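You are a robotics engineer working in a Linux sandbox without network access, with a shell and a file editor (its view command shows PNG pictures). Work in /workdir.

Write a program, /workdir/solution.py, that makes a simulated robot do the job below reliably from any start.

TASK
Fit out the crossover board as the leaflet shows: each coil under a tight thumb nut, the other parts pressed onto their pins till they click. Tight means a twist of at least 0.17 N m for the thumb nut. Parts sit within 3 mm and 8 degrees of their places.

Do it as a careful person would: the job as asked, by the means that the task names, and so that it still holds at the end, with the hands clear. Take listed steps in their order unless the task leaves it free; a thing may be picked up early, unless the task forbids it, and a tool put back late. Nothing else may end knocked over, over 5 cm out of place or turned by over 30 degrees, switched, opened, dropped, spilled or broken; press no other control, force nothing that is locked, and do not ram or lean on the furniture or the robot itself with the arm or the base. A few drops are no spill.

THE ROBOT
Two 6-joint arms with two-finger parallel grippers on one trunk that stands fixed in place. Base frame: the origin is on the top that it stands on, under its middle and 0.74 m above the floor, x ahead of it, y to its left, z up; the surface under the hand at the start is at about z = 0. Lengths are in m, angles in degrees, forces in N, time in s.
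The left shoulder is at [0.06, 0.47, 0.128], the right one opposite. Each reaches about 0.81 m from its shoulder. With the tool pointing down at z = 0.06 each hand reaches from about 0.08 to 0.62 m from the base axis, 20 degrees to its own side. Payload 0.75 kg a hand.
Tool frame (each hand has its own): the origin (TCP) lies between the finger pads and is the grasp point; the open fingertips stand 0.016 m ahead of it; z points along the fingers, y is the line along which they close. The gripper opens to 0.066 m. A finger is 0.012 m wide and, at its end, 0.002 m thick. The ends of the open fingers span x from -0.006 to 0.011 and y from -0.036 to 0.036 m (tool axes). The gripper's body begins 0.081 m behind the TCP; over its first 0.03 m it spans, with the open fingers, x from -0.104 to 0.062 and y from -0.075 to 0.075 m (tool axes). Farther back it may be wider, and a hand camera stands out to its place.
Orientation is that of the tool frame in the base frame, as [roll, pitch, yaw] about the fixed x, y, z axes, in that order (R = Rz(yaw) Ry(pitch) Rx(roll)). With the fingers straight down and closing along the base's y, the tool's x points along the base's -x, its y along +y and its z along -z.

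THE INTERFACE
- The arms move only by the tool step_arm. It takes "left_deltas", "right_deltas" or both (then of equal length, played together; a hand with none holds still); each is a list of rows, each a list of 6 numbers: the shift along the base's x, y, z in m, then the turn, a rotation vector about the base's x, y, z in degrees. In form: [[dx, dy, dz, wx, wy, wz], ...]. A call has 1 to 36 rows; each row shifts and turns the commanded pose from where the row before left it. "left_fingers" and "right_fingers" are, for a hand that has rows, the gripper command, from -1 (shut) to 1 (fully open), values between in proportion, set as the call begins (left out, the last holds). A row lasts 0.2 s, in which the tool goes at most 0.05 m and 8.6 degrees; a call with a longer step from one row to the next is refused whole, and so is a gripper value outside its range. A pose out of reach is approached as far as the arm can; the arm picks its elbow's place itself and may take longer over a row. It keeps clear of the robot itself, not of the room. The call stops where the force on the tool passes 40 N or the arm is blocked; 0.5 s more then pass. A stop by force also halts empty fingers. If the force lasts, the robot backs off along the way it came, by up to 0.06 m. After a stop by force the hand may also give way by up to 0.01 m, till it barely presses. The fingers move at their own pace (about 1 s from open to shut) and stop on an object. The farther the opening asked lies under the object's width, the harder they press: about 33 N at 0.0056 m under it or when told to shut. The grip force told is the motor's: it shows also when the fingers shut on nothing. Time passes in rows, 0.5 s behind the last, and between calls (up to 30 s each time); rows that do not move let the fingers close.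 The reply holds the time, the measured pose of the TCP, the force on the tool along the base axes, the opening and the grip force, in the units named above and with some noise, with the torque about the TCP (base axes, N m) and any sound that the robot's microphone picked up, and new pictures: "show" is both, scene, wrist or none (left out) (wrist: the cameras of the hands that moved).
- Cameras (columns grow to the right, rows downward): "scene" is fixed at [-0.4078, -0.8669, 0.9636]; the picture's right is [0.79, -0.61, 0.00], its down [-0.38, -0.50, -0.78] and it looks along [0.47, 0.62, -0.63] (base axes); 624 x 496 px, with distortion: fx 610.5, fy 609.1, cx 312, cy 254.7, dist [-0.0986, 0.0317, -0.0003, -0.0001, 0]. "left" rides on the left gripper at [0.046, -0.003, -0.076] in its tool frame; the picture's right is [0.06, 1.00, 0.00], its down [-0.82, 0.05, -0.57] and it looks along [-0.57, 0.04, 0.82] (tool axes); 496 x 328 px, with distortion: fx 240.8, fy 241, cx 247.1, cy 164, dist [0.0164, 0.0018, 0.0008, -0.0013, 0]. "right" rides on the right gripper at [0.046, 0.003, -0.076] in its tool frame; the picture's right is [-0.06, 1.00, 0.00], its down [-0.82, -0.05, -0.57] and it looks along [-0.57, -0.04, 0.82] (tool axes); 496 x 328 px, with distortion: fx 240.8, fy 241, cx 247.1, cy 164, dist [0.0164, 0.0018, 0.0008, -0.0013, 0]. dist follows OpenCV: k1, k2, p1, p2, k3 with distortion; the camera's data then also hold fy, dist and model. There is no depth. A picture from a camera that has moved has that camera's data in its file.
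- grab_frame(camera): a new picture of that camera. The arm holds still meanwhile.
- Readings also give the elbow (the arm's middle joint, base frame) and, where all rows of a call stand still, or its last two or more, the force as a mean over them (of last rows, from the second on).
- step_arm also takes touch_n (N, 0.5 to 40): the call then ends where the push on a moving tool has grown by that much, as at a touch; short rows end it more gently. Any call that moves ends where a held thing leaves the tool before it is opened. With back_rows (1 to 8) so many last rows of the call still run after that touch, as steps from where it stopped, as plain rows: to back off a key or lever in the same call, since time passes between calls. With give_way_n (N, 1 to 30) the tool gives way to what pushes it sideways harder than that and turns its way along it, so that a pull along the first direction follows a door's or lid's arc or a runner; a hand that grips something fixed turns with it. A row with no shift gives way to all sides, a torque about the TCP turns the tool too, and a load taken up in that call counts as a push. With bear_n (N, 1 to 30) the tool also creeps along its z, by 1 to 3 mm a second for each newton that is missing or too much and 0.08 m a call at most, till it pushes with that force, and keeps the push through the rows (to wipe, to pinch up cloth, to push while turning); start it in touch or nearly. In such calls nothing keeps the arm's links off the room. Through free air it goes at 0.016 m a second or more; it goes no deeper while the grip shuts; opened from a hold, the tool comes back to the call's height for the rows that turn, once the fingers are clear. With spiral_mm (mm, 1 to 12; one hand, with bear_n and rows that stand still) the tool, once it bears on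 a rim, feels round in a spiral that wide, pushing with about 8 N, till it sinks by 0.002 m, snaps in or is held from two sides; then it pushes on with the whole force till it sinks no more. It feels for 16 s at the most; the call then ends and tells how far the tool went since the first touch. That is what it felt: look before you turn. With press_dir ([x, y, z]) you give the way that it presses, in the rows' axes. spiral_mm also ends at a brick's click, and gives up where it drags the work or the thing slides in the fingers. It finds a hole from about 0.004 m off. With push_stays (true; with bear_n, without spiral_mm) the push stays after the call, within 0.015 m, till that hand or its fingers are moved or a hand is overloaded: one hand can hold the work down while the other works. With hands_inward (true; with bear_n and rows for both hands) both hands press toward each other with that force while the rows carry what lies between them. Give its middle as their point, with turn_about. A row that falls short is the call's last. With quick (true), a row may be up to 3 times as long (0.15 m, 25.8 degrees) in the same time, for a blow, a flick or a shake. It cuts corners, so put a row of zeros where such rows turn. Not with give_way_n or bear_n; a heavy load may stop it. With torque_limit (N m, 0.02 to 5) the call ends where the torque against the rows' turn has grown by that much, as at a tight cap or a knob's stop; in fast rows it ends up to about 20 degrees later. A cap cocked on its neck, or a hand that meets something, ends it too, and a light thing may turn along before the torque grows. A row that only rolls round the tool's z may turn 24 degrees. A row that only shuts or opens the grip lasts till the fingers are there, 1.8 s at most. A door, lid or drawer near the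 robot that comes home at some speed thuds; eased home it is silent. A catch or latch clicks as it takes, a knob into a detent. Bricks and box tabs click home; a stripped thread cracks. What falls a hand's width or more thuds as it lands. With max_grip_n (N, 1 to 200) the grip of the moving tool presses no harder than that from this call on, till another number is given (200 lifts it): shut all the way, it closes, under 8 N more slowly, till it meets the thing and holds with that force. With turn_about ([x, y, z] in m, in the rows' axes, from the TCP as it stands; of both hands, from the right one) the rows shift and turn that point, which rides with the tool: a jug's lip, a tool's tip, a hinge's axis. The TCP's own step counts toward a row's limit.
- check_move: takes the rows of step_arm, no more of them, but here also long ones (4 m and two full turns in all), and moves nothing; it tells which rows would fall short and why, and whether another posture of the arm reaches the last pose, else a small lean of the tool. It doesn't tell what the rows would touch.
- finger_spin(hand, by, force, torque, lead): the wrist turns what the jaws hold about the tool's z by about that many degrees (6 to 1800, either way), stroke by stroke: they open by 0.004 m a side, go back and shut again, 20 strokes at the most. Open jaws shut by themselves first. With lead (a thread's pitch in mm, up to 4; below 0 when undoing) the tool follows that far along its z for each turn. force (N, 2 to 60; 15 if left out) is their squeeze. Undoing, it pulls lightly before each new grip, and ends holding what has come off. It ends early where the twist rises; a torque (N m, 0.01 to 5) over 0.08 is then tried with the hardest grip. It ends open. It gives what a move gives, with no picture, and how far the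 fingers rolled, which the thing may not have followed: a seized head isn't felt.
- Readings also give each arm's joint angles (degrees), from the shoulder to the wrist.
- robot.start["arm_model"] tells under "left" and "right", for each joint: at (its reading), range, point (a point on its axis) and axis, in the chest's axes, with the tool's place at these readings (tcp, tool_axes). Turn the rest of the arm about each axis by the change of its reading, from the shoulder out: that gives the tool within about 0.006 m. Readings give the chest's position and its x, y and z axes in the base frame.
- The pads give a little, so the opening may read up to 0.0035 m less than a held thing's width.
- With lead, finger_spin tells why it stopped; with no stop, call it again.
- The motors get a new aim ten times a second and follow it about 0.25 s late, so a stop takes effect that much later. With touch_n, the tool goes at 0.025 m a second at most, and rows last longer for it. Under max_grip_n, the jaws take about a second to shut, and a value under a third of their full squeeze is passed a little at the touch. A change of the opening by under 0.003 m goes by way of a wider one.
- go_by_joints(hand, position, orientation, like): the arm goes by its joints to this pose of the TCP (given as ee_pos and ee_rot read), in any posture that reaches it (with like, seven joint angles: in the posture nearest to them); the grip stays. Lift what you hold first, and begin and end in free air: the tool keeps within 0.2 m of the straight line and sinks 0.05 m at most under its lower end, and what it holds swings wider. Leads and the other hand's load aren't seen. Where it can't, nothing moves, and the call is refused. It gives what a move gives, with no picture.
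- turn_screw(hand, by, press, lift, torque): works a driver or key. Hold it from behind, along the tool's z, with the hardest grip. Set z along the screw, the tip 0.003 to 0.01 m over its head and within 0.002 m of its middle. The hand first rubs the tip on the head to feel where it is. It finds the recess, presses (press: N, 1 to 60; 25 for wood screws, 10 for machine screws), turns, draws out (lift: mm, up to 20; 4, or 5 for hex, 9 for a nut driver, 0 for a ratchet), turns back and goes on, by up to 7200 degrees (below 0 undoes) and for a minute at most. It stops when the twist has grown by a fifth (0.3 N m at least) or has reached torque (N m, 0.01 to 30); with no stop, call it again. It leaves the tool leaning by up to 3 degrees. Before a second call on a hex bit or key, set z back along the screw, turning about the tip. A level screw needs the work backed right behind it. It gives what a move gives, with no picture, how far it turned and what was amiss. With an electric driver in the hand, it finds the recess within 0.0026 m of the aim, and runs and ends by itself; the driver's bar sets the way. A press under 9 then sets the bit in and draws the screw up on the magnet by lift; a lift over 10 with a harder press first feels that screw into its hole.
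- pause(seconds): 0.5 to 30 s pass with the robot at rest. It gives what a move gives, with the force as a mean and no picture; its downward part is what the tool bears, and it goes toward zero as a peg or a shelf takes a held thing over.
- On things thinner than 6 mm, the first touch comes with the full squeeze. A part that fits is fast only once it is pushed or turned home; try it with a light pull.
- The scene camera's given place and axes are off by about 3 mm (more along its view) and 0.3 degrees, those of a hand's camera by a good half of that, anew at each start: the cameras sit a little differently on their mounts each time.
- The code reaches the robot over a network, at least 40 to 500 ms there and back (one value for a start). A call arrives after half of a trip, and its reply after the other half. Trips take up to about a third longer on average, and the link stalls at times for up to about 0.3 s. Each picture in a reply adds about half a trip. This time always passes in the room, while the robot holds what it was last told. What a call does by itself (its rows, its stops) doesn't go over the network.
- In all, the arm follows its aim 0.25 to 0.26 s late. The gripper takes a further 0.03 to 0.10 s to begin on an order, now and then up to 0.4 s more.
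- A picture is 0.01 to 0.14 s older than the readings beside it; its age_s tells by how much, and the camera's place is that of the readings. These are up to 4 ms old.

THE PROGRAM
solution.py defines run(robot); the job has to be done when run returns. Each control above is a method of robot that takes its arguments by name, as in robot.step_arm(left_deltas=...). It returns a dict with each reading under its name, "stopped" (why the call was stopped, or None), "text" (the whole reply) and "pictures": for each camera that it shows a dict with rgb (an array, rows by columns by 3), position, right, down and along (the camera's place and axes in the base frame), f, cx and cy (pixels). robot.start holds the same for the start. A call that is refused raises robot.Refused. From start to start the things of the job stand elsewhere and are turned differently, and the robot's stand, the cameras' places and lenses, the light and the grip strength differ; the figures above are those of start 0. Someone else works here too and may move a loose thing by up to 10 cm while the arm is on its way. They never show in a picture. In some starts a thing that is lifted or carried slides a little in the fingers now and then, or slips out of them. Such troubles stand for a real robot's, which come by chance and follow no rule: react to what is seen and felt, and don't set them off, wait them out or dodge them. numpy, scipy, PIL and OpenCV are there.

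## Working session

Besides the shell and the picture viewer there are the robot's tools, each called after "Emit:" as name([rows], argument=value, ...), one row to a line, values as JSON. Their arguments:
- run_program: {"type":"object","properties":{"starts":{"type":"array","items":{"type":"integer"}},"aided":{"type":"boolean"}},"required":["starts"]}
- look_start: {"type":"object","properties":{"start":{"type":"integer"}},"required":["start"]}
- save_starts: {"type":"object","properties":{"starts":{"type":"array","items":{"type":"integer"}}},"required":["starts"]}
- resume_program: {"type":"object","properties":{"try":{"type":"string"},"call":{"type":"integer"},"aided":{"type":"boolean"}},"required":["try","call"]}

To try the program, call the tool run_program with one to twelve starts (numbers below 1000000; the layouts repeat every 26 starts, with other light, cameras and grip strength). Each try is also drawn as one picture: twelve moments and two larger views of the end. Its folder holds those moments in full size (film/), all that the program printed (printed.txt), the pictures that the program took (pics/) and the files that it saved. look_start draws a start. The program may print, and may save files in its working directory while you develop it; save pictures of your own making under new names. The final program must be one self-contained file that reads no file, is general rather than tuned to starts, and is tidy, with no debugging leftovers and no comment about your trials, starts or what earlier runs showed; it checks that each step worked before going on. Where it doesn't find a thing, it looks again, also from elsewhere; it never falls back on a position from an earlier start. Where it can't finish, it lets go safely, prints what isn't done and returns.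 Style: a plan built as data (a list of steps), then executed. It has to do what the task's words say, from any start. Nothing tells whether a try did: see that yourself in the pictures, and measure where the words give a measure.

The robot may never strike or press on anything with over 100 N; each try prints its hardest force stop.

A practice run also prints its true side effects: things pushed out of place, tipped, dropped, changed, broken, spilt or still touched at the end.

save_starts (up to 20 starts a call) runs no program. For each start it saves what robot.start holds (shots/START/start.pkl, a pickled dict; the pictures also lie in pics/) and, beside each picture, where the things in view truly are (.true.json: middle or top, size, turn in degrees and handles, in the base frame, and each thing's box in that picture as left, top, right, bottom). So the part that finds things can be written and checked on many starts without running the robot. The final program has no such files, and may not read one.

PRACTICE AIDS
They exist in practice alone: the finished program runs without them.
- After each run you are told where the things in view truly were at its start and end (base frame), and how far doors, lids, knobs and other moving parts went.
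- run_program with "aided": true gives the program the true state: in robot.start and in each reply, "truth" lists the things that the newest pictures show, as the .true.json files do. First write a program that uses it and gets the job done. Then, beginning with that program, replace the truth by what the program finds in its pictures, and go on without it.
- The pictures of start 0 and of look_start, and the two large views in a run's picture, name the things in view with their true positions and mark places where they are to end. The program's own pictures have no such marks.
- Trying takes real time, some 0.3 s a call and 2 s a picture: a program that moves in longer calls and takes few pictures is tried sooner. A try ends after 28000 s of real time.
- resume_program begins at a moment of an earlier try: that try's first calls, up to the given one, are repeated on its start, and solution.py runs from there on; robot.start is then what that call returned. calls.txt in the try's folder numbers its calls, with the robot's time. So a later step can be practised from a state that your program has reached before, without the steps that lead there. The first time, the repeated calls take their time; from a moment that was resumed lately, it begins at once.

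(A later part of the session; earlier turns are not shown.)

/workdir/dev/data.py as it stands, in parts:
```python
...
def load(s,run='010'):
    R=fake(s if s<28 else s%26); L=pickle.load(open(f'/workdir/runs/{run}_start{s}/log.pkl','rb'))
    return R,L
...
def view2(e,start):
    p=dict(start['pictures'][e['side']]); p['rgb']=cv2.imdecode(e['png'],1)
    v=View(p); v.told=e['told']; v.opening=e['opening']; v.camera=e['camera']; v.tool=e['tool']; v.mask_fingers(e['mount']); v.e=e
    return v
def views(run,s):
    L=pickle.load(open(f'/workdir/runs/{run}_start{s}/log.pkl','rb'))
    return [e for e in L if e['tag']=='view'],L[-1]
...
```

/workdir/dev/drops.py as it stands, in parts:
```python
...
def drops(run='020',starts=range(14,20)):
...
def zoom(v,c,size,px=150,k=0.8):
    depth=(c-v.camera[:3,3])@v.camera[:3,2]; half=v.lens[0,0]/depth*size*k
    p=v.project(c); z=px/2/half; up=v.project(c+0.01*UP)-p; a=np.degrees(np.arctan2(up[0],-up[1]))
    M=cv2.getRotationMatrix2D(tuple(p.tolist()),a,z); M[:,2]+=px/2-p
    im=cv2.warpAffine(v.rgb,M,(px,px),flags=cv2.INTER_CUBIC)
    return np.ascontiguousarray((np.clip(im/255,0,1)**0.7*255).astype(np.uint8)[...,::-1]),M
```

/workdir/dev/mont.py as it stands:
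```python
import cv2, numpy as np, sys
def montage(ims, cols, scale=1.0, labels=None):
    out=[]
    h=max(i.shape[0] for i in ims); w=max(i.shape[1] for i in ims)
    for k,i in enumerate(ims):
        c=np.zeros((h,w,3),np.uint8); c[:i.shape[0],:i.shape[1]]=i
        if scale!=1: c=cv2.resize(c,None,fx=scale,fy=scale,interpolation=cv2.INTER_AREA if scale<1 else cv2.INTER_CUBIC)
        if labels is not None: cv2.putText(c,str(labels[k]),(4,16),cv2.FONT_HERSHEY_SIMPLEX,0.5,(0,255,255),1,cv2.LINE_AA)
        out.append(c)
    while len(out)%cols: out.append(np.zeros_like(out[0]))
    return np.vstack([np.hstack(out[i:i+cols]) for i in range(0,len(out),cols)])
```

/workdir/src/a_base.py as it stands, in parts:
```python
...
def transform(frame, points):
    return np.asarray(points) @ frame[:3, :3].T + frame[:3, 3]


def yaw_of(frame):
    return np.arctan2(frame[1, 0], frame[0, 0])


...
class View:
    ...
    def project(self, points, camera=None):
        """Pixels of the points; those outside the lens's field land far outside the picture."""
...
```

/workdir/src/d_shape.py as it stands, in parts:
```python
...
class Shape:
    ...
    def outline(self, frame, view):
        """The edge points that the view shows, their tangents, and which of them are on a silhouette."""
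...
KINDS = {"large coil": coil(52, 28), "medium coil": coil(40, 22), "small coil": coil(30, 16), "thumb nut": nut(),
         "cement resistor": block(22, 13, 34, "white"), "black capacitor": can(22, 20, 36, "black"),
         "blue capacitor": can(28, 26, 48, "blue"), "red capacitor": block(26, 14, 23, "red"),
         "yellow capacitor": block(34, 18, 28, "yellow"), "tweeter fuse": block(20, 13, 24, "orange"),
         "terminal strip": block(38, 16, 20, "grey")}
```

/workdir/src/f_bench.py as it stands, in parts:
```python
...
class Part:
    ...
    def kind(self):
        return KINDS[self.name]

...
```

```bash
cd /workdir; cat src/g_plan.py
```

```text
# ---------------------------------------------------------------- choosing grasps

BARE_SPOT = pose((0, -62 * MM, 0))      # on the board, where both hands reach
RELAY = 9                               # the cost of putting a part down on its way


@dataclass(eq=False)
class Grasp:
    arm: Arm
    held: np.ndarray    # the part's pose in the tool's frame
    width: float
    cost: float

    @property
    def opening(self):
        return min(self.width + 11 * MM, FULL_OPENING)

    def tool(self, frame):
        return frame @ inv(self.held)


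@dataclass
class Move:
    """A part taken with a grasp to a goal: its place, or a spot from which it gets there more easily."""
    cost: float
    part: Part
    grasp: Grasp
    goal: np.ndarray
    is_last: bool


class Planner:
    def __init__(self, arms, bench):
        self.arms, self.bench = arms, bench

    def cost(self, grasp, part, frame):
        """How awkward the grasp is with the part at this pose; infinite if it can't be done."""
        tool = grasp.tool(frame)
        slack = min(grasp.arm.slack(tool), grasp.arm.slack(raised(tool, 0.04)))
        if slack < 8 * MM:
            return np.inf
        room = self.bench.clearance(tool, grasp.opening, part)
        if room < 1 * MM:
            return np.inf
        return (max(0, 12 - room / MM) ** 2 / 8 + max(0, 25 - slack / MM) / 3
                + abs(grasp.arm.angles(tool)[5]) / np.pi)

    def grasps(self, part, frame, leans):
        """The ways to grip the part where it stands, the best first."""
        kind, grasps = part.kind, []
        step = 90 if kind.period else 20
        for arm, turn, lean, (rank, grip) in product(self.arms, range(0, 360, step), leans, enumerate(kind.grips)):
            tips = pointing_down(grip * UP, turn * DEG, lean * DEG)
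            lengthwise = kind.is_box and turn % 180 != 0
            grasp = Grasp(arm, inv(tips @ pose((-PAD * bool(kind.period), 0, -TIP))), kind.size[int(not lengthwise)],
                          rank + 3 * lengthwise + abs(lean) / 5)
            grasp.cost += self.cost(grasp, part, frame)
            if np.isfinite(grasp.cost):
                grasps.append(grasp)
        return sorted(grasps, key=lambda grasp: grasp.cost)

    @staticmethod
    def turned(frame, step):
        """The frame turned about the vertical by each multiple of the step."""
        return [moved(frame, turn=yaw * UP) for yaw in np.arange(0, 6.2, step)]

    def direct(self, part, frame, place):
        """The moves that take the part from this pose straight to its place, the best first."""
        moves = [Move(grasp.cost + self.cost(grasp, part, goal), part, grasp, goal, True)
                 for grasp in self.grasps(part, frame, (0,)) for goal in self.turned(place, part.kind.period or 60 * DEG)]
        return sorted((move for move in moves if np.isfinite(move.cost)), key=lambda move: move.cost)

    def free_spots(self, part):
        """Some places with room to put the part down, the nearest to the board first."""
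        points = self.bench.grid(self.bench.board[:3, 3], (0.24, 0.33), 0.02)[0].reshape(-1, 3)
        points = points[(points[:, 2] == 0) & (self.bench.room(points + 5 * MM * UP, part) > 0.045)]
        spots = [(self.bench.board @ BARE_SPOT)[:3, 3]]
        for point in sorted(points, key=lambda point: norm(point - spots[0])):
            if len(spots) < 7 and min(norm(point - spot) for spot in spots) > 0.07:
                spots.append(point)
        others = [other for other in self.bench.parts if other is not part]
        return [spot for spot in spots if all(
            norm((spot - other.middle)[:2]) > (other.kind.size[1] + part.kind.size[0]) / 2 + 0.012 for other in others)]

    def relays(self, part, place, grasps):
        """The moves to free spots from which the part goes straight to its place, the best first."""
        moves = []
        for spot in self.free_spots(part):
            for goal in self.turned(pose(spot) @ standing(0, 0, 0, yaw_of(place)), part.kind.period / 2 or 2 * np.pi):
                ways = [(grasp.cost + self.cost(grasp, part, turned), grasp, turned) for grasp in grasps[:12]
                        for turned in self.turned(goal, 2 * np.pi if part.kind.period else 60 * DEG)]
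                ways = [way for way in ways if np.isfinite(way[0])]
                for onward in self.direct(part, goal, place)[:1] if ways else ():
                    extra = RELAY + onward.cost + 10 * norm(spot - place[:3, 3])
                    moves += [Move(cost + extra, part, grasp, turned, False) for cost, grasp, turned in ways]
            if len(moves) > 30:
                break
        return sorted(moves, key=lambda move: move.cost)

    def moves(self, parts, place):
        """The next moves that bring one of the parts toward the place, the best first."""
        moves = [move for part in parts for move in self.direct(part, part.frame, place)]
        moves.sort(key=lambda move: move.cost)
        yield from (move for move in moves if move.cost < RELAY)
        moves = [move for move in moves if move.cost >= RELAY]
        for part in parts:
            moves += self.relays(part, place, self.grasps(part, part.frame, (0, 15, -15, 30, -30)))
        yield from sorted(moves, key=lambda move: move.cost)
```

```bash
cd /workdir; cat src/h_job.py
```

```text
# ---------------------------------------------------------------- the job

@dataclass
class Step:
    action: str
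    name: str
    place: str


PLAN = [Step("slide_on", "large coil", "L1"),
        Step("slide_on", "medium coil", "L2"),
        Step("slide_on", "small coil", "L3"),
        Step("slide_on", "thumb nut", "L1"), Step("tighten", "thumb nut", "L1"),
        Step("slide_on", "thumb nut", "L2"), Step("tighten", "thumb nut", "L2"),
        Step("slide_on", "thumb nut", "L3"), Step("tighten", "thumb nut", "L3"),
        Step("press_on", "cement resistor", "R1"),
        Step("press_on", "cement resistor", "R2"),
        Step("press_on", "black capacitor", "C2"),
        Step("press_on", "blue capacitor", "C1"),
        Step("press_on", "red capacitor", "C4"),
        Step("press_on", "yellow capacitor", "C3"),
        Step("press_on", "tweeter fuse", "F1"),
        Step("press_on", "terminal strip", "IN"),
        Step("press_on", "terminal strip", "OUT")]

# The left hand's views, mirrored for the right: of the board (x and y from its middle, z, heading,
# lean), and of the table (distance from the shoulder, azimuth, lean).
BOARD_VIEWS = [(0.0, 0.06, 0.14, 0, -10), (-0.02, 0.12, 0.13, -70, 0), (0.01, 0.0, 0.11, -90, 0), (-0.03, 0.05, 0.11, 50, 0)]
TABLE_VIEWS = ([(0.42, azimuth, -12) for azimuth in (-70, -50, -30, -10, 8)]
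               + [(0.22, azimuth, -18) for azimuth in (5, -18, -40, -62, -84, -105)])
FREE_STUD = 14 * MM     # what a coil leaves of its stud
THREAD = 6 * MM         # how far above the coil a nut meets the thread
STROKE = 155 * DEG      # the last joint's swing to either side
NUDGES = [(0, 0, 0)] * 2 + [(1.5 * MM * np.cos(angle), 1.5 * MM * np.sin(angle), 0) for angle in np.arange(7) * 154 * DEG]
TIGHT = 0.28            # N m as read, with the wrist's friction


class Job:
    def __init__(self, robot):
        self.robot = robot
        self.arms = [Arm(robot, side) for side in ("left", "right")]
        self.bench = Bench(self.arms)
        self.planner = Planner(self.arms, self.bench)
        self.surveys = 0

    # Getting about.

    @staticmethod
    def home(arm):
        return pointing_down((0.28, 0.85 * arm.shoulder[1], 0.16), 0)

    def make_way(self, arm):
        for other in self.arms:
            if other is not arm and norm((other.tool() - self.home(other))[:3, 3]) > 0.04:
                other.follow(self.route(other, self.home(other)))

    def route(self, arm, goal):
        """A path to the goal over everything, with a bend if something tall is in between."""
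        height = CRUISE if arm.load is None else max(CRUISE, CRUISE - 0.028 + arm.held[2, 3])
        start, end = (arm.within_reach(raised(tool, max(0, height - tool[2, 3]))) for tool in (arm.tool(), goal))
        hub = np.array([0.27, 0.4 * arm.shoulder[1], max(start[2, 3], end[2, 3])])
        stops = [moved(tool, hub - tool[:3, 3], (0, 0, arm.angles(pointing_down(hub, 0))[0] - arm.angles(tool)[0]))
                 for tool in (start, end)]
        paths = [[tool for a, b in zip(way, way[1:]) for tool in arm.between(a, b)]
                 for way in ([start, end], [start, stops[0], end], [start, stops[1], end], [start, *stops, end])]
        path = max(paths, key=lambda tools: min(
            [0.03] + [self.bench.clearance(tool, arm.opening(), arm.load) for tool in tools[:-1]]))
        return [start, *path, goal]

    def travel(self, arm, goal, **options):
        self.make_way(arm)
        arm.follow(self.route(arm, goal), **options)

    def can_reach(self, arm, goal):
        """Whether the arm gets to the goal, with a margin toward its own shoulder."""
        self.make_way(arm)
        return arm.can_follow(self.route(arm, moved(goal, -4 * MM * unit(arm.wrist(goal) * (1, 1, 0)))))

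    def look_from(self, arm, tool):
        self.travel(arm, arm.within_reach(tool), opening=FULL_OPENING)
        return arm.look()

    # Finding things.

    def find_board(self):
        """Finds the board and calibrates both arms on its print."""
        for arm in self.arms:
            arm.follow(self.route(arm, self.home(arm)))
        scene = View(self.robot.grab_frame(camera="scene")["pictures"]["scene"])
        board = search_board(scene, standing(0.3, 0, BOARD_TOP, -90 * DEG), 0.2, np.arange(-30, 31, 3) * DEG, 3 * MM)
        sightings = []
        for arm in self.arms:
            side = np.sign(arm.shoulder[1])
            views = [self.look_from(arm, pointing_down((board[0, 3] + x, board[1, 3] + side * y, z),
                                                       side * heading * DEG, lean * DEG))
                     for x, y, z, heading, lean in BOARD_VIEWS]
            arm.mount = find_mount(views, arm.told_mount)
            for view in views:
                arm.place_view(view)
            seen = [(arm, view, sight_board(view, board)) for view in views]
            seen = [sighting for sighting in seen if sighting[2] is not None]
            if len(seen) < 2:
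                raise Setback("the board's print was not found")
            sightings += seen
        self.bench.set_board(calibrate(self.arms, sightings, board)[0])

    def survey(self):
        """Looks over the whole table, each time from other places, for the leaflet and the missing parts."""
        views, offset = [], (0, -9, 7)[self.surveys % 3]
        self.surveys += 1
        for arm, (radius, azimuth, lean) in product(self.arms[::-1], TABLE_VIEWS):
            heading = np.sign(arm.shoulder[1]) * (azimuth + offset) * DEG
            position = arm.shoulder * (1, 1, 0) + (radius * np.cos(heading), radius * np.sin(heading), 0.22)
            views.append(self.look_from(arm, pointing_down(position, heading, lean * DEG)))
        if self.bench.leaflet is None:
            leaflet = find_leaflet(views, level_grid(TABLE_MIDDLE, TABLE_REACH, 4 * MM))
            if leaflet is not None:
                self.bench.set_leaflet(leaflet)
        self.identify(views, TABLE_MIDDLE, TABLE_REACH)

    def search_near(self, point):
        """Looks for missing parts round a point."""
        arm = self.arms[int(point[1] < 0)]
        outward = np.arctan2(*(point - arm.shoulder)[1::-1])
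        views = []
        for heading in outward + np.array([-100, -35, 35, 100]) * DEG:
            tool = arm.within_reach(pointing_down((*point[:2], 0.17), heading, -15 * DEG) @ pose((0.07, 0, 0)))
            if self.bench.clearance(tool, FULL_OPENING) > 0.01 and arm.slack(tool) > 0 and self.can_reach(arm, tool):
                views.append(self.look_from(arm, tool))
        if views:
            self.identify(views, point, 0.16)

    def identify(self, views, middle, reach):
        wanted = [step.name for step in PLAN if step.action != "tighten"]
        for part in self.bench.parts:
            wanted.remove(part.name)
        spots = spots_of_things(views, *self.bench.grid(middle, reach, 4 * MM))
        spots = [spot for spot in spots if all(norm((spot - part.middle)[:2]) > 0.015 for part in self.bench.parts)]
        self.bench.identify(views, spots, wanted)

    def loose_parts(self, name):
        for searches in range(3):
            if searches:
                self.survey()
            loose = [part for part in self.bench.parts if part.name == name and part.place is None]
            if loose:
                return loose
        raise Setback("it was not found")

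    def inspect(self, arm, part, tool):
        """Measures the part's pose from above a tool pose. Returns how far it is from where it was thought."""
        view = self.look_from(arm, raised(tool, part.kind.size[2] + 0.035))
        yaws = (0, -12, 12) if part.kind.period else (0,)
        turns = [moved(part.frame, -part.frame[:3, 3], yaw * DEG * UP) for yaw in yaws]
        score, frame = find_at(part.kind.shape, [view], part.frame[:3, 3], turns)
        if score < 0.5:
            self.lose(part)
            raise Setback("it was not where it had been")
        shift, part.frame = norm((frame - part.frame)[:3, 3]), frame
        return shift

    def lose(self, part):
        self.bench.parts.remove(part)
        self.search_near(part.middle)

    # Handling.

    def fetch(self, name, place):
        """Ends with such a part in a hand that can put it on the place. Returns the arm and the part's goal."""
        for _ in range(6):
            moves = islice(self.planner.moves(self.loose_parts(name), place), 200)
            reaches = cache(lambda grasp, part: self.can_reach(grasp.arm, grasp.tool(part.frame)))
            move = next((move for move in moves if reaches(move.grasp, move.part)), None)
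            if move is None:
                raise Setback("there is no room to grip it")
            part, grasp = move.part, move.grasp
            shift = self.inspect(grasp.arm, part, grasp.tool(part.frame))
            if shift > 0.012 or np.isinf(self.planner.cost(grasp, part, part.frame)):
                continue
            self.grip(grasp, part)
            if move.is_last:
                return grasp.arm, move.goal
            self.set_down(grasp.arm, move.goal)
        raise Setback("it could not be brought to its place")

    def grip(self, grasp, part):
        arm, tool = grasp.arm, grasp.tool(part.frame)
        above = raised(tool, part.kind.size[2] + 8 * MM - (tool[2, 3] - TIP - part.frame[2, 3]))
        arm.follow([above], pace=0.01, opening=grasp.opening)
        arm.settle(above, within=1.5 * MM)
        if arm.lower(tool) > 5 * MM:
            raise Setback("the fingers met something on their way down")
        arm.settle(tool, tries=3)
        arm.step([STILL], opening=0)
        if abs(arm.opening() + 1.2 * MM - grasp.width) > 2.5 * MM:
            arm.step([STILL], opening=grasp.opening)
            raise Setback("the fingers missed it")
        arm.load, arm.held = part, inv(arm.tool()) @ part.frame
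        arm.held[1, 3] = 0
        arm.follow([raised(arm.tool(), 0.03)], pace=0.008)

    def hover(self, arm, goal, height):
        """Brings the held part high over its goal. Returns the tool's pose that puts it there."""
        self.travel(arm, raised(goal @ inv(arm.held), height + 24 * MM))
        view = arm.look()
        self.in_hand(arm, view)
        arm.load.frame = view.tool @ arm.held
        camera, agreeing, _ = fit_print(view, self.bench.board, np.array([3 * MM] * 3 + [0.6 * DEG] * 3),
                                        lambda points: self.bench.hides(points, view.camera[:3, 3]))
        return (view.camera @ inv(camera) if agreeing > 60 else np.eye(4)) @ goal @ inv(arm.held)

    def feel_in(self, arm, entered, nudges):
        """Lowers the held part till its pins or its stud are 6 mm in it, anew with each nudge if it meets their tips."""
        for nudge in nudges:
            tool = moved(entered, nudge)
            arm.follow([raised(tool, 10 * MM)], pace=0.006)
            arm.settle(raised(tool, 10 * MM), tries=2)
            clicks = arm.clicks
            if arm.lower(tool, 1 * MM) < 3.3 * MM or arm.clicks > clicks:
                return True
            arm.push([raised(arm.tool(), 5 * MM)], 0.005)
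        return False

    def in_hand(self, arm, view):
        """The held part's pose in the tool's frame, from the hand's picture."""
        close = copy(view)
        close.camera, close.free = arm.mount, np.ones_like(view.free)
        spread = np.array([3 * MM, 0.4 * MM, 3 * MM, 1 * DEG, 6 * DEG, 2 * DEG])
        return fit_shape(arm.load.kind.shape, arm.held, [close], spread, (10, 7, 5, 3, 2, 1.5))

    def release(self, arm):
        """Opens the fingers a little and takes them straight up."""
        tool, arm.load = arm.tool(), None
        arm.push([tool], 0.005, opening=min(arm.opening() + 11 * MM, FULL_OPENING))
        arm.follow([raised(tool, 0.02), arm.within_reach(raised(tool, max(0.04, CRUISE - tool[2, 3])))], pace=0.015)

    def set_down(self, arm, goal):
        part = arm.load
        tool = self.hover(arm, goal, 0)
        arm.follow([raised(tool, 8 * MM)], pace=0.006)
        arm.lower(tool, 2 * MM)
        part.frame = moved(goal, (arm.tool() @ arm.held - goal)[:3, 3] * (1, 1, 0))
        self.release(arm)

    def leave_on(self, arm, goal, place):
        """Lets go of the part on its place, and sees that it stays there."""
        part, tool = arm.load, goal @ inv(arm.held)
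        part.frame, part.place = goal, place
        self.release(arm)
        self.inspect(arm, part, tool)

    # The three kinds of step.

    def slide_on(self, step):
        top = raised(self.bench.place(step.place), STUDS[step.place] * MM)
        depth = FREE_STUD - THREAD if step.name == "thumb nut" else STUDS[step.place] * MM
        arm, goal = self.fetch(step.name, raised(top, -depth))
        tool = self.hover(arm, goal, depth - 6 * MM)
        if not self.feel_in(arm, raised(tool, depth - 6 * MM), NUDGES) or arm.lower(tool, 2 * MM) > depth / 2:
            raise Setback("it did not go onto its stud")
        self.leave_on(arm, goal, step.place)

    def tighten(self, step):
        nut = next((part for part in self.bench.parts if (part.name, part.place) == (step.name, step.place)), None)
        if nut is None:
            raise Setback("it is not on its stud")
        nut.frame = raised(self.bench.place(step.place), STUDS[step.place] * MM - FREE_STUD)
        centre = nut.frame[:3, 3] + (nut.kind.grips[0] + TIP) * UP
        arm = max(self.arms, key=lambda arm: arm.slack(pointing_down(centre, 0)))
        tool = pointing_down(centre, arm.angles(pointing_down(centre, 0))[0] + STROKE)
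        gap = nut.kind.size[0] + 11 * MM
        self.travel(arm, raised(tool, 0.025), opening=gap)
        arm.settle(raised(tool, 0.025), within=1.5 * MM)
        if arm.lower(tool) > 5 * MM:
            raise Setback("the fingers met something on their way down")
        try:
            for _ in range(12):
                arm.settle(tool, within=1.2 * MM, tries=2)
                arm.step([STILL], opening=0)
                if abs(arm.opening() + 1.2 * MM - nut.kind.size[0]) > 3 * MM:
                    raise Setback("the fingers missed it")
                arm.lower(arm.tool(), 2 * MM)
                if arm.roll(STROKE, 9 * DEG, torque_limit=0.12)["stopped"] and self.pull_tight(arm):
                    return
                arm.push([pointing_down(centre, heading_of(arm.tool()))], 0.005, opening=gap)
                arm.roll(-STROKE, 20 * DEG)
            raise Setback("it did not get tight")
        finally:
            self.release(arm)

    def pull_tight(self, arm):
        """Turns on in small steps. Tells whether the twist got high, or stayed as high as the fingers hold."""
        arm.push([arm.tool()], 0.005)
        twists = [0, 0]
        for angle in np.arange(arm.angles(arm.aim)[5] + 5 * DEG, STROKE + 12 * DEG, 5 * DEG)[:14]:
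            twists.append(arm.roll(angle, 3 * DEG)[arm.side + "_wrist_torque"][2])
            if min(twists[-2:]) > TIGHT - 0.03 and twists[-1] > TIGHT:
                return True
        return len(twists) > 10 and sorted(twists)[-3] > TIGHT - 0.06

    def press_on(self, step):
        arm, goal = self.fetch(step.name, self.bench.place(step.place))
        part, clicks, tries = arm.load, arm.clicks, [(goal, NUDGES)]
        if part.kind.period == np.pi / 2:
            grasp = Grasp(arm, arm.held, arm.opening(), 0)
            other = min((moved(goal, turn=yaw * DEG * UP) for yaw in (-90, 90)),
                        key=lambda frame: self.planner.cost(grasp, part, frame))
            tries = [(goal, NUDGES[:2]), (other, NUDGES), (goal, NUDGES[2:])]
        for goal, nudges in tries:
            if self.feel_in(arm, self.hover(arm, goal, 0), nudges):
                for force in (8, 12, 16, 22):
                    if arm.clicks == clicks:
                        arm.bear(force)
                break
        if arm.clicks == clicks:
            raise Setback("it did not click")
        self.leave_on(arm, goal, step.place)

    # Setbacks.

    def recover(self):
        """Takes the hands up, puts down what they still hold, and looks for what they have lost."""
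        for arm in self.arms:
            part, tool = arm.load, arm.tool()
            if part is not None and arm.opening() < 5 * MM:
                arm.load, part.frame = None, tool @ arm.held
            arm.follow([arm.within_reach(raised(tool, max(0.01, CRUISE - tool[2, 3])))], pace=0.01)
            if arm.load is not None:
                grasp = Grasp(arm, arm.held, arm.opening(), 0)
                goals = [goal for spot in self.planner.free_spots(part) for goal in self.planner.turned(pose(spot), 45 * DEG)]
                self.set_down(arm, min(goals, key=lambda goal: self.planner.cost(grasp, part, goal)
                                       + 10 * norm((goal - tool)[:3, 3])))
            elif part is not None:
                self.lose(part)

    def attempt(self, step):
        """Does the step, with new tries after setbacks. Returns what kept it from being done, if anything."""
        trouble = None
        for _ in range(5):
            try:
                if trouble:
                    self.recover()
                getattr(self, step.action)(step)
                return None
            except Setback as setback:
                trouble = str(setback)
                print(f"{step.name} for {step.place}: {trouble}")
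        self.recover()
        return trouble


def run(robot):
    job = Job(robot)
    job.find_board()
    job.survey()
    for step in PLAN:
        job.attempt(step)
    for arm in job.arms:
        job.travel(arm, job.home(arm))
```

```bash
cd /workdir/dev; cat data.py drops.py t_fall.py; cat build.sh; cat x6.py
```

```text
import pickle,sys,glob,os,time
sys.path.insert(0,'/workdir/dev')
for _f in sorted(glob.glob('/workdir/src/[a-z]_*.py')): exec(compile(open(_f).read(),_f,'exec'))
from mont import montage
np.set_printoptions(suppress=True,linewidth=170,precision=2)
STARTS=[0,1,3,4,5,6,7,10,11,19,24,25]
def fake(s):
    class R: start=pickle.load(open(f'/workdir/shots/{s}/start.pkl','rb'))
    return R
def view_of(e,R):
    p=dict(R.start['pictures'][e['side']]); p['rgb']=e['rgb']
    v=View(p); v.told=e['told']; v.opening=e['opening']; v.camera=e['camera']; v.tool=e['tool']; v.mask_fingers(e['mount']); v.e=e
    return v
def load(s,run='010'):
    R=fake(s if s<28 else s%26); L=pickle.load(open(f'/workdir/runs/{run}_start{s}/log.pkl','rb'))
    return R,L
def true_frame(t): return standing(*t['centre'][:2],0,t['yaw']*DEG)
def inview(v,t):
    c=np.array(t['centre'])
    ring=c+np.array([[i*t['size'][0]/1.6,j*t['size'][0]/1.6,k*t['size'][2]/2] for i in(-1,1) for j in (-1,1) for k in (-1,1)])
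    return v.sees(v.project(ring)).all()
def crop(v,shape,frames,size=160,k=0.8,label=None):
    c=transform(frames[0],shape.middle); depth=(c-v.camera[:3,3])@v.camera[:3,2]; half=v.lens[0,0]/depth*np.ptp(shape.points,axis=0).max()*k
    p=v.project(c); z=size/2/half
    M=np.array([[z,0,size/2-z*p[0]],[0,z,size/2-z*p[1]]])
    im=cv2.warpAffine(v.rgb,M,(size,size),flags=cv2.INTER_CUBIC); im=np.ascontiguousarray((np.clip(im/255,0,1)**0.7*255).astype(np.uint8)[...,::-1])
    for f,col in zip(frames,((0,255,0),(0,0,255),(255,0,255))):
        pts,_,rim=shape.outline(f,v)
        for q in v.project(transform(f,pts))@M[:,:2].T+M[:,2]: cv2.circle(im,tuple(np.round(q).astype(int).tolist()),0,col,-1)
    if label: cv2.putText(im,label,(2,12),0,0.4,(0,255,255),1,cv2.LINE_AA)
    return im
def view2(e,start):
    p=dict(start['pictures'][e['side']]); p['rgb']=cv2.imdecode(e['png'],1)
    v=View(p); v.told=e['told']; v.opening=e['opening']; v.camera=e['camera']; v.tool=e['tool']; v.mask_fingers(e['mount']); v.e=e
    return v
def views(run,s):
    L=pickle.load(open(f'/workdir/runs/{run}_start{s}/log.pkl','rb'))
    return [e for e in L if e['tag']=='view'],L[-1]
def bgr(v): return np.ascontiguousarray(v.rgb[...,::-1].astype(np.uint8))
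def draw(v,shape,f,im=None,col=(0,255,0)):
    im=bgr(v) if im is None else im
    pts,_,rim=shape.outline(f,v)
    for q in v.project(transform(f,pts)): cv2.circle(im,tuple(np.round(q).astype(int).tolist()),0,col,-1)
    return im
from data import *
def drops(run='020',starts=range(14,20)):
    out=[]
    for s in starts:
        E,end=views(run,s); group=[]
        for i,e in enumerate(E):
            if 'search_near' in e['by']:
                if not group or group[-1]['close'] or group[-1]['last']!=i-1: group.append(dict(s=s,end=end,far=[],close=[],t=None))
                group[-1]['far'].append(e); group[-1]['last']=i
            elif 'close' in e: group[-1]['close'].append(e); group[-1]['t']=e['close'][1]
        out+=[g for g in group if g['t']]
    return out
def zoom(v,c,size,px=150,k=0.8):
    depth=(c-v.camera[:3,3])@v.camera[:3,2]; half=v.lens[0,0]/depth*size*k
    p=v.project(c); z=px/2/half; up=v.project(c+0.01*UP)-p; a=np.degrees(np.arctan2(up[0],-up[1]))
    M=cv2.getRotationMatrix2D(tuple(p.tolist()),a,z); M[:,2]+=px/2-p
    im=cv2.warpAffine(v.rgb,M,(px,px),flags=cv2.INTER_CUBIC)
    return np.ascontiguousarray((np.clip(im/255,0,1)**0.7*255).astype(np.uint8)[...,::-1]),M
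from drops import *
G=drops(); out={}
for i in range(int(sys.argv[1]),len(G),2):
    g=G[i]; t=g['t']; kind=KINDS[t['name']]; V=[view2(e,g['end']['start']) for e in g['close']]
    job=Job(fake(g['s'])); job.bench.set_board(g['end']['B'])
    c=np.array(t['centre']); Bt=np.round(g['end']['B'][:2,3]/0.05)*0.05; c[:2]+=g['end']['B'][:2,3]-Bt
    spot=c*(1,1,0); spot[2]=job.bench.level(spot)
    t0=time.time(); sc,f=find_at(kind.shape,V,spot,kind.stances(True),True)
    if f is None: print(i,t['name'],'NONE',len(V)); continue
    tilt=np.degrees(np.arccos(f[2,2])); m=transform(f,kind.size[2]/2*UP)
    print(i,t['name'],len(V),'%.2f tilt %.0f/%d'%(sc,tilt,t['tilt']),(m-c)*1000,'%.1fs'%(time.time()-t0),flush=True); out[i]=f
pickle.dump(out,open(f'/tmp/fall{sys.argv[1]}.pkl','wb'))
#!/bin/bash
# build.sh final | dev [extra.py]
cd /workdir
if [ "$1" = final ]; then cat src/[a-z]_*.py > solution.py; else
 (cat src/[a-z]_*.py; echo; [ -n "$2" ] && cat $2; echo "_QUIET={'travel','look_from','in_hand','loose_parts','identify','route','make_way','can_reach','home'}"; cat dev/trace.py) > solution.py; fi
python3 -m py_compile solution.py && wc -l solution.py

def run(robot):
    job = Job(robot); key=tuple(robot.start['left_ee_pos'][:2]); b=job.bench
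    known={8:(0.3543,0.2215),9:(0.287,0.0222),10:(0.2848,0.044),11:(0.2848,0.0462),12:(0.3583,0.2131),13:(0.3498,0.042),14:(0.339,0.0969),15:(0.3349,0.1096),16:(0.3396,0.0967),17:(0.3305,0.1218),18:(0.3212,0.1459),19:(0.2791,0.073)}
    s=min(known,key=lambda k:norm(np.subtract(known[k],key))+1e-3*0)
    if s in (14,16): s=14 if robot.start['left_ee_pos'][2]<0.25 else 16
    rng=np.random.default_rng(s)
    job.find_board(); job.survey()
    if s<=13:
        spot=(b.board@BARE_SPOT)[:3,3]
        for arm in job.arms:
            az=arm.angles(pointing_down(spot,0))[0]
            for lean,h in ((48,70),(-38,-50),(48,-50),(-38,100)):
                t=pointing_down(spot+0.08*UP,az+h*DEG,lean*DEG)
                if arm.slack(t)>0.005 and b.clearance(t,0.066)>0.01 and job.can_reach(arm,t):
                    v=job.look_from(arm,t); _p('LEAN',arm.side,lean,h,difference(t,arm.tool())*([1000]*3+[57.3]*3))
                    cam,n,_=fit_print(v,b.board,np.array([5*MM]*3+[1.5*DEG]*3),reaches=(8,6,5,4,3,2,1.5))
                    _p('LEANERR',arm.side,lean,h,n,difference(cam@inv(arm.mount),v.tool)*([1000]*3+[57.3]*3))
        for step in PLAN[9:]: job.attempt(step)
        if s%2==0:
            job.attempt(PLAN[0]); job.attempt(PLAN[3]); job.attempt(PLAN[4])
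            arm=job.arms[0]; centre=b.place('L1')[:3,3]+(0.028+0.003+TIP)*UP
            tool=pointing_down(centre,arm.angles(pointing_down(centre,0))[0]-30*DEG)
            job.travel(arm,raised(tool,0.025),opening=0.036); arm.settle(raised(tool,0.025)); arm.lower(tool); arm.settle(tool); arm.step([STILL],opening=0)
            a0=arm.angles(arm.aim)[5]; tz=[]
            for k in range(1,25): tz.append(arm.roll(a0-k*3*DEG,3*DEG)['left_wrist_torque'][2])
            _p('UNDO',tz); job.release(arm)
        return
    parts=list(b.parts); rng.shuffle(parts); count={}
    for part in parts:
        count[part.name]=count.get(part.name,0)+1
        if count[part.name]>2: continue
        try:
            grasp=next((g for g in job.planner.grasps(part,part.frame,(0,))[:10] if g.cost<12 and job.can_reach(g.arm,g.tool(part.frame))),None)
            if grasp is None: continue
            arm=grasp.arm
            job.inspect(arm,part,grasp.tool(part.frame)); job.grip(grasp,part)
            target=transform(b.board,(rng.uniform(-0.13,0.13),rng.uniform(-0.07,0.07),0)) if rng.random()<0.4 else part.middle*0.8+0.2*b.board[:3,3]
            t=arm.tool(); d=unit((b.board[:3,3]-t[:3,3])*(1,1,0)); 
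            if arm.slack(pointing_down((*target[:2],CRUISE),heading_of(t)))<0.01: target=part.middle
            p0=moved(t,np.r_[target[:2],CRUISE]-t[:3,3]-0.03*d)
            job.travel(arm,p0); arm.load=None; b.parts.remove(part)
            arm.follow([arm.within_reach(moved(p0,0.06*d))],pace=rng.choice([0.02,0.038]),opening=arm.opening()+0.008)
            _p('DROP',part.name,target*1000)
            ident=job.identify; job.identify=lambda *a:None; job.search_near(target); job.identify=ident
            T=[t for t in _ST['last'] if t['name']==part.name and norm(np.array(t['centre'][:2])-target[:2])<0.15] if _ST.get('last') else []
            T.sort(key=lambda t:norm(np.array(t['centre'][:2])-target[:2])-0.05*(t['tilt']>10)); _p('TRUTH',T)
            if T:
                c=np.array(T[0]['centre']); az=arm.angles(pointing_down(c,0))[0]
                for h in (-135,-45,45,135):
                    t=pointing_down(c*(1,1,0)+0.11*UP,az+h*DEG,5*DEG)@pose((0.03,0,0))
                    if arm.slack(t)>0.005 and b.clearance(t,0.066)>0.01 and job.can_reach(arm,t): job.look_from(arm,t); _LOG[-1]['close']=(part.name,T[0])
        except Setback as e:
            _p('SETBACK',e); job.recover()
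```

```bash
cd /workdir/dev; cat trace.py sh.sh t_plan.py; ls; ls ../runs | tail -40
```

```text
# ---- development tracer (not part of the final program)
import sys,pickle,time,traceback,functools
np.set_printoptions(suppress=True,linewidth=200,precision=1)
_LOG=[]; _ST=dict(depth=0,clock=0,job=None,calls=0,truth={})
def _p(*a): print('%6.1f'%_ST['clock'],' '*_ST['depth'],*a,file=_ST['f'],flush=True)
def _fr(f): return f'{f[:3,3]*1000} yaw {yaw_of(f)/DEG:.1f} tilt {np.degrees(f[:2,2])}'
def _d(x):
    if isinstance(x,Arm): return x.side
    if isinstance(x,Part): return f'{x.name}@{_fr(x.frame)}'
    if isinstance(x,Grasp): return f'G({x.arm.side} w{x.width*1000:.0f} c{x.cost:.1f})'
    if isinstance(x,np.ndarray) and x.shape==(4,4): return _fr(x)
    if isinstance(x,(tuple,list)): return '('+', '.join(map(_d,x[:6]))+')'
    if isinstance(x,(float,np.floating)): return f'{x:.4f}'
    if isinstance(x,(View,dict,Shape)): return '.'
    return str(x)
def _wrap(cls,name,pre=True):
    f=getattr(cls,name)
    @functools.wraps(f)
    def g(self,*a,**k):
        if pre: _p('>',name,*map(_d,a))
        _ST['depth']+=1
        try: r=f(self,*a,**k)
        except Setback as e: _ST['depth']-=1; _p('!',name,e); raise
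        _ST['depth']-=1
        if r is not None: _p('<',name,_d(r))
        return r
    setattr(cls,name,g)
_step=Arm.step
def _tstep(self,rows,opening=None,**o):
    r=_step(self,rows,opening,**o); _ST['clock']=r['clock']; _ST['calls']+=1; t=self.tool(); s=self.side
    ex=[l for l in r['text'].split('\n') if not l.startswith(('left_','right_','chest','clock','left joints','right joints','stopped in','stops so far'))]
    _p(f"{_ST['calls']}.",s[0],len(rows),{k:v for k,v in o.items() if k!='press_dir'} or '','' if opening is None else f'o{opening*1000:.0f}',t[:3,3]*1000,'t',np.degrees(t[:2,2]),'h%.1f'%(heading_of(t)/DEG),'F',*r[s+'_contact_force'],'Tz',r[s+'_wrist_torque'][2],'w%.1f'%(self.opening()*1000),r[s+'_grip_force'],(r['stopped'] or '').replace('stopped in ','')[:75],ex or '')
    _LOG.append(dict(tag='step',side=s,rows=np.array(rows),opening=opening,o=o,r={k:v for k,v in r.items() if k not in('pictures',)},tool=t,goal=_ST.get('goal'),offsets=self.offsets,aim=self.aim))
    return r
Arm.step=_tstep
_rt=Arm.rows_through
def _trt(self,path,pace): _ST['goal']=path[-1]; return _rt(self,path,pace)
Arm.rows_through=_trt
_settle=Arm.settle
def _tsettle(self,goal,**k):
    e0=difference(goal,self.tool()); n=_ST['calls']; _ST['depth']+=2; _settle(self,goal,**k); _ST['depth']-=2
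    sc=[1000]*3+[57.3]*3; _p('settle',e0*sc,'->',difference(goal,self.tool())*sc,_ST['calls']-n)
Arm.settle=_tsettle
_look=Arm.look
def _tlook(self):
    v=_look(self); _ST['calls']+=1; n=sum(e['tag']=='view' for e in _LOG); _p(f"{_ST['calls']}.",'look',n)
    _LOG.append(dict(tag='view',side=self.side,call=_ST['calls'],png=cv2.imencode('.png',v.rgb.astype(np.uint8))[1],told=v.told,opening=v.opening,camera=v.camera,tool=v.tool,mount=self.mount,
        held=None if self.load is None else self.held.copy(),load=self.load and self.load.name,by=[f.name for f in traceback.extract_stack()[-9:-1] if f.name!='g'],parts=[(p.name,p.frame.copy(),p.place) for p in _ST['job'].bench.parts],truth=_ST.get('last')))
    return v
Arm.look=_tlook
_find_at=find_at
def find_at(shape,views,spot,turns,*a,**k):
    r=_find_at(shape,views,spot,turns,*a,**k)
    if len(views)<=2 and r[1] is not None and sys._getframe(1).f_code.co_name not in('identify','<listcomp>','<genexpr>'): _p('find_at %.2f'%r[0],_fr(r[1]),'moved',(r[1][:3,3]-spot)*1000)
    return r
_fit_print=fit_print
def fit_print(view,*a,**k):
    r=_fit_print(view,*a,**k); _p('print',r[1],difference(r[0],view.camera)*([1000]*3+[57.3]*3)); return r
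_ih=Job.in_hand
def _tih(self,arm,view):
    h=arm.held; r=_ih(self,arm,view); _p('in_hand',r[:3,3]*1000,'change',difference(r,h)*([1000]*3+[57.3]*3)); return r
Job.in_hand=_tih
for _n,_f in list(vars(Job).items()):
    if callable(_f) and not isinstance(_f,staticmethod) and _n not in _QUIET and not _n.startswith('_'): _wrap(Job,_n)
_init=Job.__init__
def _tinit(self,robot): _init(self,robot); _ST['job']=self
Job.__init__=_tinit
_ident=Bench.identify
def _tident(self,*a,**k):
    n=len(self.parts); r=_ident(self,*a,**k)
    for p in self.parts[n:]: _p('found',_d(p))
    return r
Bench.identify=_tident
_run=run
def run(robot):
    _ST['f']=open('out.txt','w'); t0=time.process_time()
    class P:
        def __getattr__(s,k): return getattr(robot,k)
        def grab_frame(s,camera):
            r=robot.grab_frame(camera=camera); _ST['last']=r.get('truth')
            if camera=='scene': _ST['calls']+=1
            return r
    try: _run(P())
    except Exception: _p(traceback.format_exc()); print(traceback.format_exc()[-400:])
    finally:
        j=_ST['job']; _p('cpu',time.process_time()-t0)
        _LOG.append(dict(tag='end',B=j.bench.board,leaflet=j.bench.leaflet,offsets=[a.offsets for a in j.arms],mounts=[a.mount for a in j.arms],start={k:v for k,v in robot.start.items() if k!='truth'}))
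        pickle.dump(_LOG,open('log.pkl','wb'))
#!/bin/bash
# sh.sh RUN START from-pattern [n]
sed -n "/$3/,\$p" /workdir/runs/$1_start$2/out.txt | sed 's/  */ /g; s/ tilt \[[-0. ]*\]//g' | grep -v -E '> (fetch|choose|inspect|hover|lower|slide_on|screw_on|press_on)|< (fetch|inspect|hover)' | cut -c1-${5:-165} | head -${4:-60}
from data import *
import json
def truth(s):
    R=fake(s); T={}
    for cam in ('scene','left','right'):
        for t in json.load(open(f'/workdir/shots/{s}/pics/000_{cam}.true.json'))['things']: T[(t['name'],tuple(t['centre']))]=t
    return R,list(T.values())
for s in map(int,sys.argv[1:]):
    R,T=truth(s); t0=time.time()
    job=Job(R); b=job.bench
    scene=View(R.start['pictures']['scene'])
    b.set_board(search_board(scene,standing(0.3,0,BOARD_TOP,-90*DEG),0.2,np.arange(-30,31,3)*DEG,3*MM))
    for t in T:
        if t['name'] in KINDS: b.parts.append(Part(t['name'],true_frame(t)))
        if t['name']=='leaflet': y=(t['yaw']+90)*DEG; b.set_leaflet(standing(*t['centre'][:2],0,y)@pose((-0.0965,0,0)))
    out=[]
    for st in PLAN:
        if st.action=='tighten': continue
        place=b.place(st.place)
        if st.name=='thumb nut': place=raised(place,(STUDS[st.place]-8)*MM)
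        loose=[p for p in b.parts if p.name==st.name and not p.place]
        if not loose: out.append(st.place+':-'); continue
        o=st.place+':'
        for i in range(4):
            m=next(job.planner.moves(loose,place),None)
            if m is None: o+='NONE'; break
            lean=np.degrees(np.arccos(-m.grasp.held[2,2]))
            o+=f"{m.grasp.arm.side[0]}{m.cost:.0f}"+(f"/{lean:.0f}" if lean>1 else '')+('' if m.is_last else '>' if m.goal[2,3]>0.01 else 'T>'); m.part.frame=m.goal
            if m.is_last: m.part.place=st.place; break
        out.append(o)
    print(s,' '.join(out),'%.0fs'%(time.time()-t0),flush=True)
ba.pkl
ba2.pkl
board0.py
boards.pkl
build.sh
cols.pkl
cover.py
data.py
drops.py
errfit.py
fing.pkl
fing.py
fing2.py
fits.pkl
geo.py
ik.py
kin.py
lay.py
mont.py
mosaic.png
nom.pkl
plot.py
recal.py
sh.sh
sight.pkl
t_board.py
t_cal.py
t_cal2.py
t_dims.py
t_fall.py
t_find.py
t_fit.py
t_fric.py
t_fric2.py
t_hand.py
t_joint.py
t_peck.py
t_plan.py
t_press.py
t_press2.py
t_tmp.py
trace.py
x1.py
x2.py
x3.py
x4.py
x5.py
x6.py
x_common.py
xlib.py
010_start6
010_start7
011_start1
011_start5
011_start6
011_start7
012_start0
012_start1
012_start3
013_start3
014_start1
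014_start5
014_start7
015_start7
016_start1
017_start1
018_start0
018_start1
018_start3
018_start5
019_start0
019_start1
019_start2
019_start3
019_start4
019_start5
019_start6
019_start7
020_start10
020_start11
020_start12
020_start13
020_start14
020_start15
020_start16
020_start17
020_start18
020_start19
020_start8
020_start9
```

```bash
cd /workdir/dev; export OMP_NUM_THREADS=1; cat > t_tmp.py <<'E'
from drops import *
G=drops()
print(G[0]['t']); 
seen=set()
for g in G:
    if g['s'] in seen: continue
    seen.add(g['s'])
    E,end=views('020',g['s'])
    T=[t for e in E if e['truth'] for t in e['truth'] if 'board' in t['name']]
    print(g['s'],end['B'][:3,3],np.degrees(yaw_of(end['B'])),T[:1])
    print(set(t['name'] for e in E if e['truth'] for t in e['truth']))
E
python3 t_tmp.py
```

```text
{'name': 'thumb nut', 'centre': [0.362, 0.339, 0.007], 'size': [0.025, 0.025, 0.013], 'yaw': 121.0, 'tilt': 180, 'foot_top_z': [0.0, 0.013]}
14 [ 0.32 -0.    0.02] -90.0830180000933 []
{'small coil', 'large coil', 'tweeter fuse', 'leaflet', 'cross screwdriver', 'black capacitor', 'blue capacitor', 'yellow capacitor', 'red capacitor', 'medium coil', 'screw block', 'thumb nut', 'cement resistor', 'terminal strip'}
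15 [0.27 0.05 0.02] -89.24696911701939 []
{'small coil', 'large coil', 'tweeter fuse', 'leaflet', 'cross screwdriver', 'black capacitor', 'blue capacitor', 'yellow capacitor', 'red capacitor', 'medium coil', 'thumb nut', 'cement resistor', 'terminal strip'}
16 [ 0.32 -0.    0.02] -90.32142659448012 []
{'small coil', 'large coil', 'tweeter fuse', 'leaflet', 'cross screwdriver', 'black capacitor', 'blue capacitor', 'yellow capacitor', 'case screw', 'red capacitor', 'medium coil', 'screw block', 'thumb nut', 'cement resistor', 'terminal strip'}
17 [0.31 0.05 0.02] -89.13530504138178 []
{'small coil', 'large coil', 'tweeter fuse', 'leaflet', 'cross screwdriver', 'black capacitor', 'blue capacitor', 'yellow capacitor', 'red capacitor', 'medium coil', 'thumb nut', 'cement resistor', 'terminal strip'}
18 [ 0.27 -0.05  0.02] -89.74335872499074 []
{'small coil', 'large coil', 'tweeter fuse', 'leaflet', 'cross screwdriver', 'black capacitor', 'rear shell', 'blue capacitor', 'yellow capacitor', 'case screw', 'red capacitor', 'medium coil', 'thumb nut', 'cement resistor', 'terminal strip'}
19 [0.27 0.05 0.02] -89.63468212365457 []
{'small coil', 'large coil', 'tweeter fuse', 'leaflet', 'cross screwdriver', 'black capacitor', 'blue capacitor', 'yellow capacitor', 'red capacitor', 'medium coil', 'screw block', 'thumb nut', 'cement resistor', 'terminal strip'}
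```

```bash
cd /workdir/dev; export OMP_NUM_THREADS=1; sed -i 's/; Bt=np.round.*$//' t_fall.py; (python3 t_fall.py 0 > /tmp/f0.txt &  python3 t_fall.py 1 > /tmp/f1.txt; wait); cat /tmp/f0.txt /tmp/f1.txt | sort -k2,3 -s
```

```text
56 black capacitor 4 0.93 tilt 91/92 [ 3.72  0.49 -0.74] 8.4s
27 black capacitor 4 0.76 tilt 91/92 [ 3.52 -3.46 -2.15] 7.8s
4 blue capacitor 4 0.88 tilt 93/91 [-1.62 -0.77 -2.1 ] 6.9s
12 blue capacitor 4 0.93 tilt 91/91 [ 3.84 -1.11 -2.22] 7.6s
36 blue capacitor 4 0.95 tilt 180/180 [-4.69 -2.05 -0.87] 5.6s
66 blue capacitor 4 0.95 tilt 91/91 [ 3.9  -0.97 -1.38] 7.7s
31 blue capacitor 4 0.97 tilt 179/180 [ 0.71 -2.27 -2.54] 7.4s
45 blue capacitor 4 0.90 tilt 91/91 [-3.24  1.09 -2.25] 7.4s
8 cement resistor 4 0.85 tilt 90/90 [-2.89 -0.96 -0.82] 5.4s
30 cement resistor 2 0.97 tilt 1/0 [ 3.06 -4.82 -1.12] 3.8s
46 cement resistor 4 0.87 tilt 1/0 [ 1.3   1.99 -0.26] 5.6s
5 cement resistor 4 0.81 tilt 91/90 [-1.17 -0.62 -2.19] 5.4s
15 cement resistor 4 0.89 tilt 90/90 [ 3.03  2.45 -0.69] 6.3s
19 cement resistor 4 0.88 tilt 0/0 [1.59 3.31 1.31] 5.9s
23 cement resistor 4 0.90 tilt 2/0 [ 0.81 -2.19 -1.02] 6.6s
33 cement resistor 4 0.86 tilt 1/0 [-4.48  0.14  1.15] 4.7s
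43 cement resistor 4 0.86 tilt 0/0 [-4.51  0.11  0.94] 5.8s
55 cement resistor 4 0.94 tilt 0/0 [-0.31  3.73 -0.62] 6.7s
57 cement resistor 4 0.95 tilt 1/0 [ 4.91 -1.35 -0.14] 6.1s
14 large coil 4 1.00 tilt 0/0 [-3.36  0.4  -0.39] 7.1s
44 large coil 4 0.98 tilt 0/0 [-10.44   2.84  -1.21] 6.4s
3 large coil 4 0.98 tilt 1/0 [-2.33 -1.62 -1.91] 7.0s
25 large coil 4 0.99 tilt 0/0 [ 5.89 -2.11 -3.  ] 8.0s
49 large coil 4 0.62 tilt 0/0 [-2.06  1.9  -2.38] 7.3s
6 medium coil 4 0.99 tilt 1/0 [-1.3  -1.77 -1.51] 6.7s
32 medium coil 4 1.00 tilt 0/0 [ 4.81 -5.72 -0.73] 6.5s
40 medium coil 4 0.98 tilt 1/0 [-8.26  2.65 -1.14] 5.7s
64 medium coil 4 1.00 tilt 1/0 [0.25 0.27 1.56] 6.9s
13 medium coil 4 0.99 tilt 1/0 [-3.55  1.38  0.11] 6.6s
47 medium coil 4 0.98 tilt 1/0 [-2.18  1.69 -3.1 ] 6.7s
10 red capacitor 4 0.64 tilt 61/90 [-3.2   1.38  5.43] 5.6s
28 red capacitor 4 0.96 tilt 1/0 [ 0.53 -2.89 -2.48] 6.2s
38 red capacitor 4 0.98 tilt 0/0 [-3.45 -1.38  0.07] 4.0s
52 red capacitor 4 0.95 tilt 1/0 [-2.15 -0.41 -2.56] 6.1s
62 red capacitor 3 0.98 tilt 1/0 [ 5.44 -0.03 -0.63] 5.6s
17 red capacitor 4 0.88 tilt 89/90 [ 3.61  4.11 -0.77] 5.9s
18 small coil 4 0.97 tilt 2/0 [-4.48  2.39  0.17] 5.9s
9 small coil 4 0.99 tilt 1/0 [-1.73 -1.46 -1.68] 4.8s
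39 small coil 4 1.00 tilt 2/0 [-12.33   3.93  -0.83] 4.1s
61 small coil 4 1.00 tilt 4/0 [1.08 0.62 2.39] 5.4s
20 terminal strip 3 0.79 tilt 4/0 [1.85 4.77 0.6 ] 5.6s
24 terminal strip 4 0.83 tilt 1/0 [ 3.67 -2.64 -0.99] 6.7s
48 terminal strip 4 0.79 tilt 0/0 [ 0.63  3.64 -1.55] 6.2s
54 terminal strip 4 0.91 tilt 1/0 [-0.54  2.96 -0.37] 6.5s
58 terminal strip 4 0.83 tilt 2/0 [2.94 0.03 0.65] 6.2s
1 terminal strip 4 0.83 tilt 105/108 [-2.72 -1.22 -1.16] 5.7s
11 terminal strip 4 0.64 tilt 37/90 [-2.51 -2.09  5.19] 6.0s
37 terminal strip 4 0.77 tilt 3/0 [-4.17  1.77  0.69] 4.2s
41 terminal strip 4 0.82 tilt 0/0 [-3.74  0.21  0.07] 4.7s
0 thumb nut 4 0.91 tilt 10/180 [-1.8  -1.62 -0.5 ] 5.4s
2 thumb nut 2 0.99 tilt 4/180 [-1.97 -3.21 -0.59] 3.4s
22 thumb nut 4 0.89 tilt 4/0 [0.6  3.14 0.55] 6.9s
26 thumb nut 4 0.94 tilt 9/0 [ 7.73 -4.77  0.45] 5.7s
42 thumb nut 4 0.93 tilt 8/0 [-7.26  1.21 -0.64] 5.4s
50 thumb nut 2 1.00 tilt 4/180 [-2.11  2.57 -2.44] 4.4s
21 thumb nut 4 0.93 tilt 8/0 [-4.18  2.83  1.05] 5.5s
29 thumb nut 4 0.95 tilt 8/0 [ 5.42 -5.31 -0.1 ] 5.7s
35 thumb nut 4 0.96 tilt 5/0 [-10.75   0.43  -0.93] 4.2s
53 thumb nut 4 0.91 tilt 7/180 [-3.55  2.8  -2.29] 5.9s
59 thumb nut 4 0.99 tilt 3/180 [2.13 0.26 0.34] 6.2s
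63 thumb nut 4 0.94 tilt 5/0 [ 0.09 -0.92  1.36] 5.6s
16 tweeter fuse 4 0.93 tilt 89/90 [ 1.76  2.08 -0.47] 5.4s
60 tweeter fuse 4 0.93 tilt 0/0 [3.68 0.06 0.39] 5.7s
7 tweeter fuse 4 0.90 tilt 2/0 [-2.41 -1.95 -1.39] 4.6s
34 yellow capacitor 4 0.97 tilt 1/0 [-4.54  2.31  1.21] 6.0s
51 yellow capacitor 4 0.92 tilt 89/90 [-2.03  2.75 -1.91] 7.2s
65 yellow capacitor 4 0.98 tilt 1/0 [3.29 0.66 1.17] 6.3s
```

```bash
cd /workdir/dev; export OMP_NUM_THREADS=1; cat > t_tmp.py <<'E'
from drops import *
G=drops(); F={**pickle.load(open('/tmp/fall0.pkl','rb')),**pickle.load(open('/tmp/fall1.pkl','rb'))}
rows=[]
for i in (0,53,59,22,26,10,11,1):
    g=G[i]; t=g['t']; kind=KINDS[t['name']]; V=[view2(e,g['end']['start']) for e in g['close']]
    row=[]
    for v in V[:4]:
        im,M=zoom(v,transform(F[i],kind.shape.middle),kind.size.max(),px=150)
        im2=im.copy()
        pts,_,rim=kind.shape.outline(F[i],v)
        for q in v.project(transform(F[i],pts))@M[:,:2].T+M[:,2]: cv2.circle(im2,tuple(np.round(q).astype(int).tolist()),0,(0,255,0),-1)
        cv2.putText(im,f"{i} {t['tilt']}",(2,12),0,0.4,(0,255,255),1,cv2.LINE_AA)
        row+=[im,im2]
    rows.append(np.hstack(row))
cv2.imwrite('/tmp/a.png',np.vstack(rows))
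E
python3 t_tmp.py
```

```text
(no output)
```

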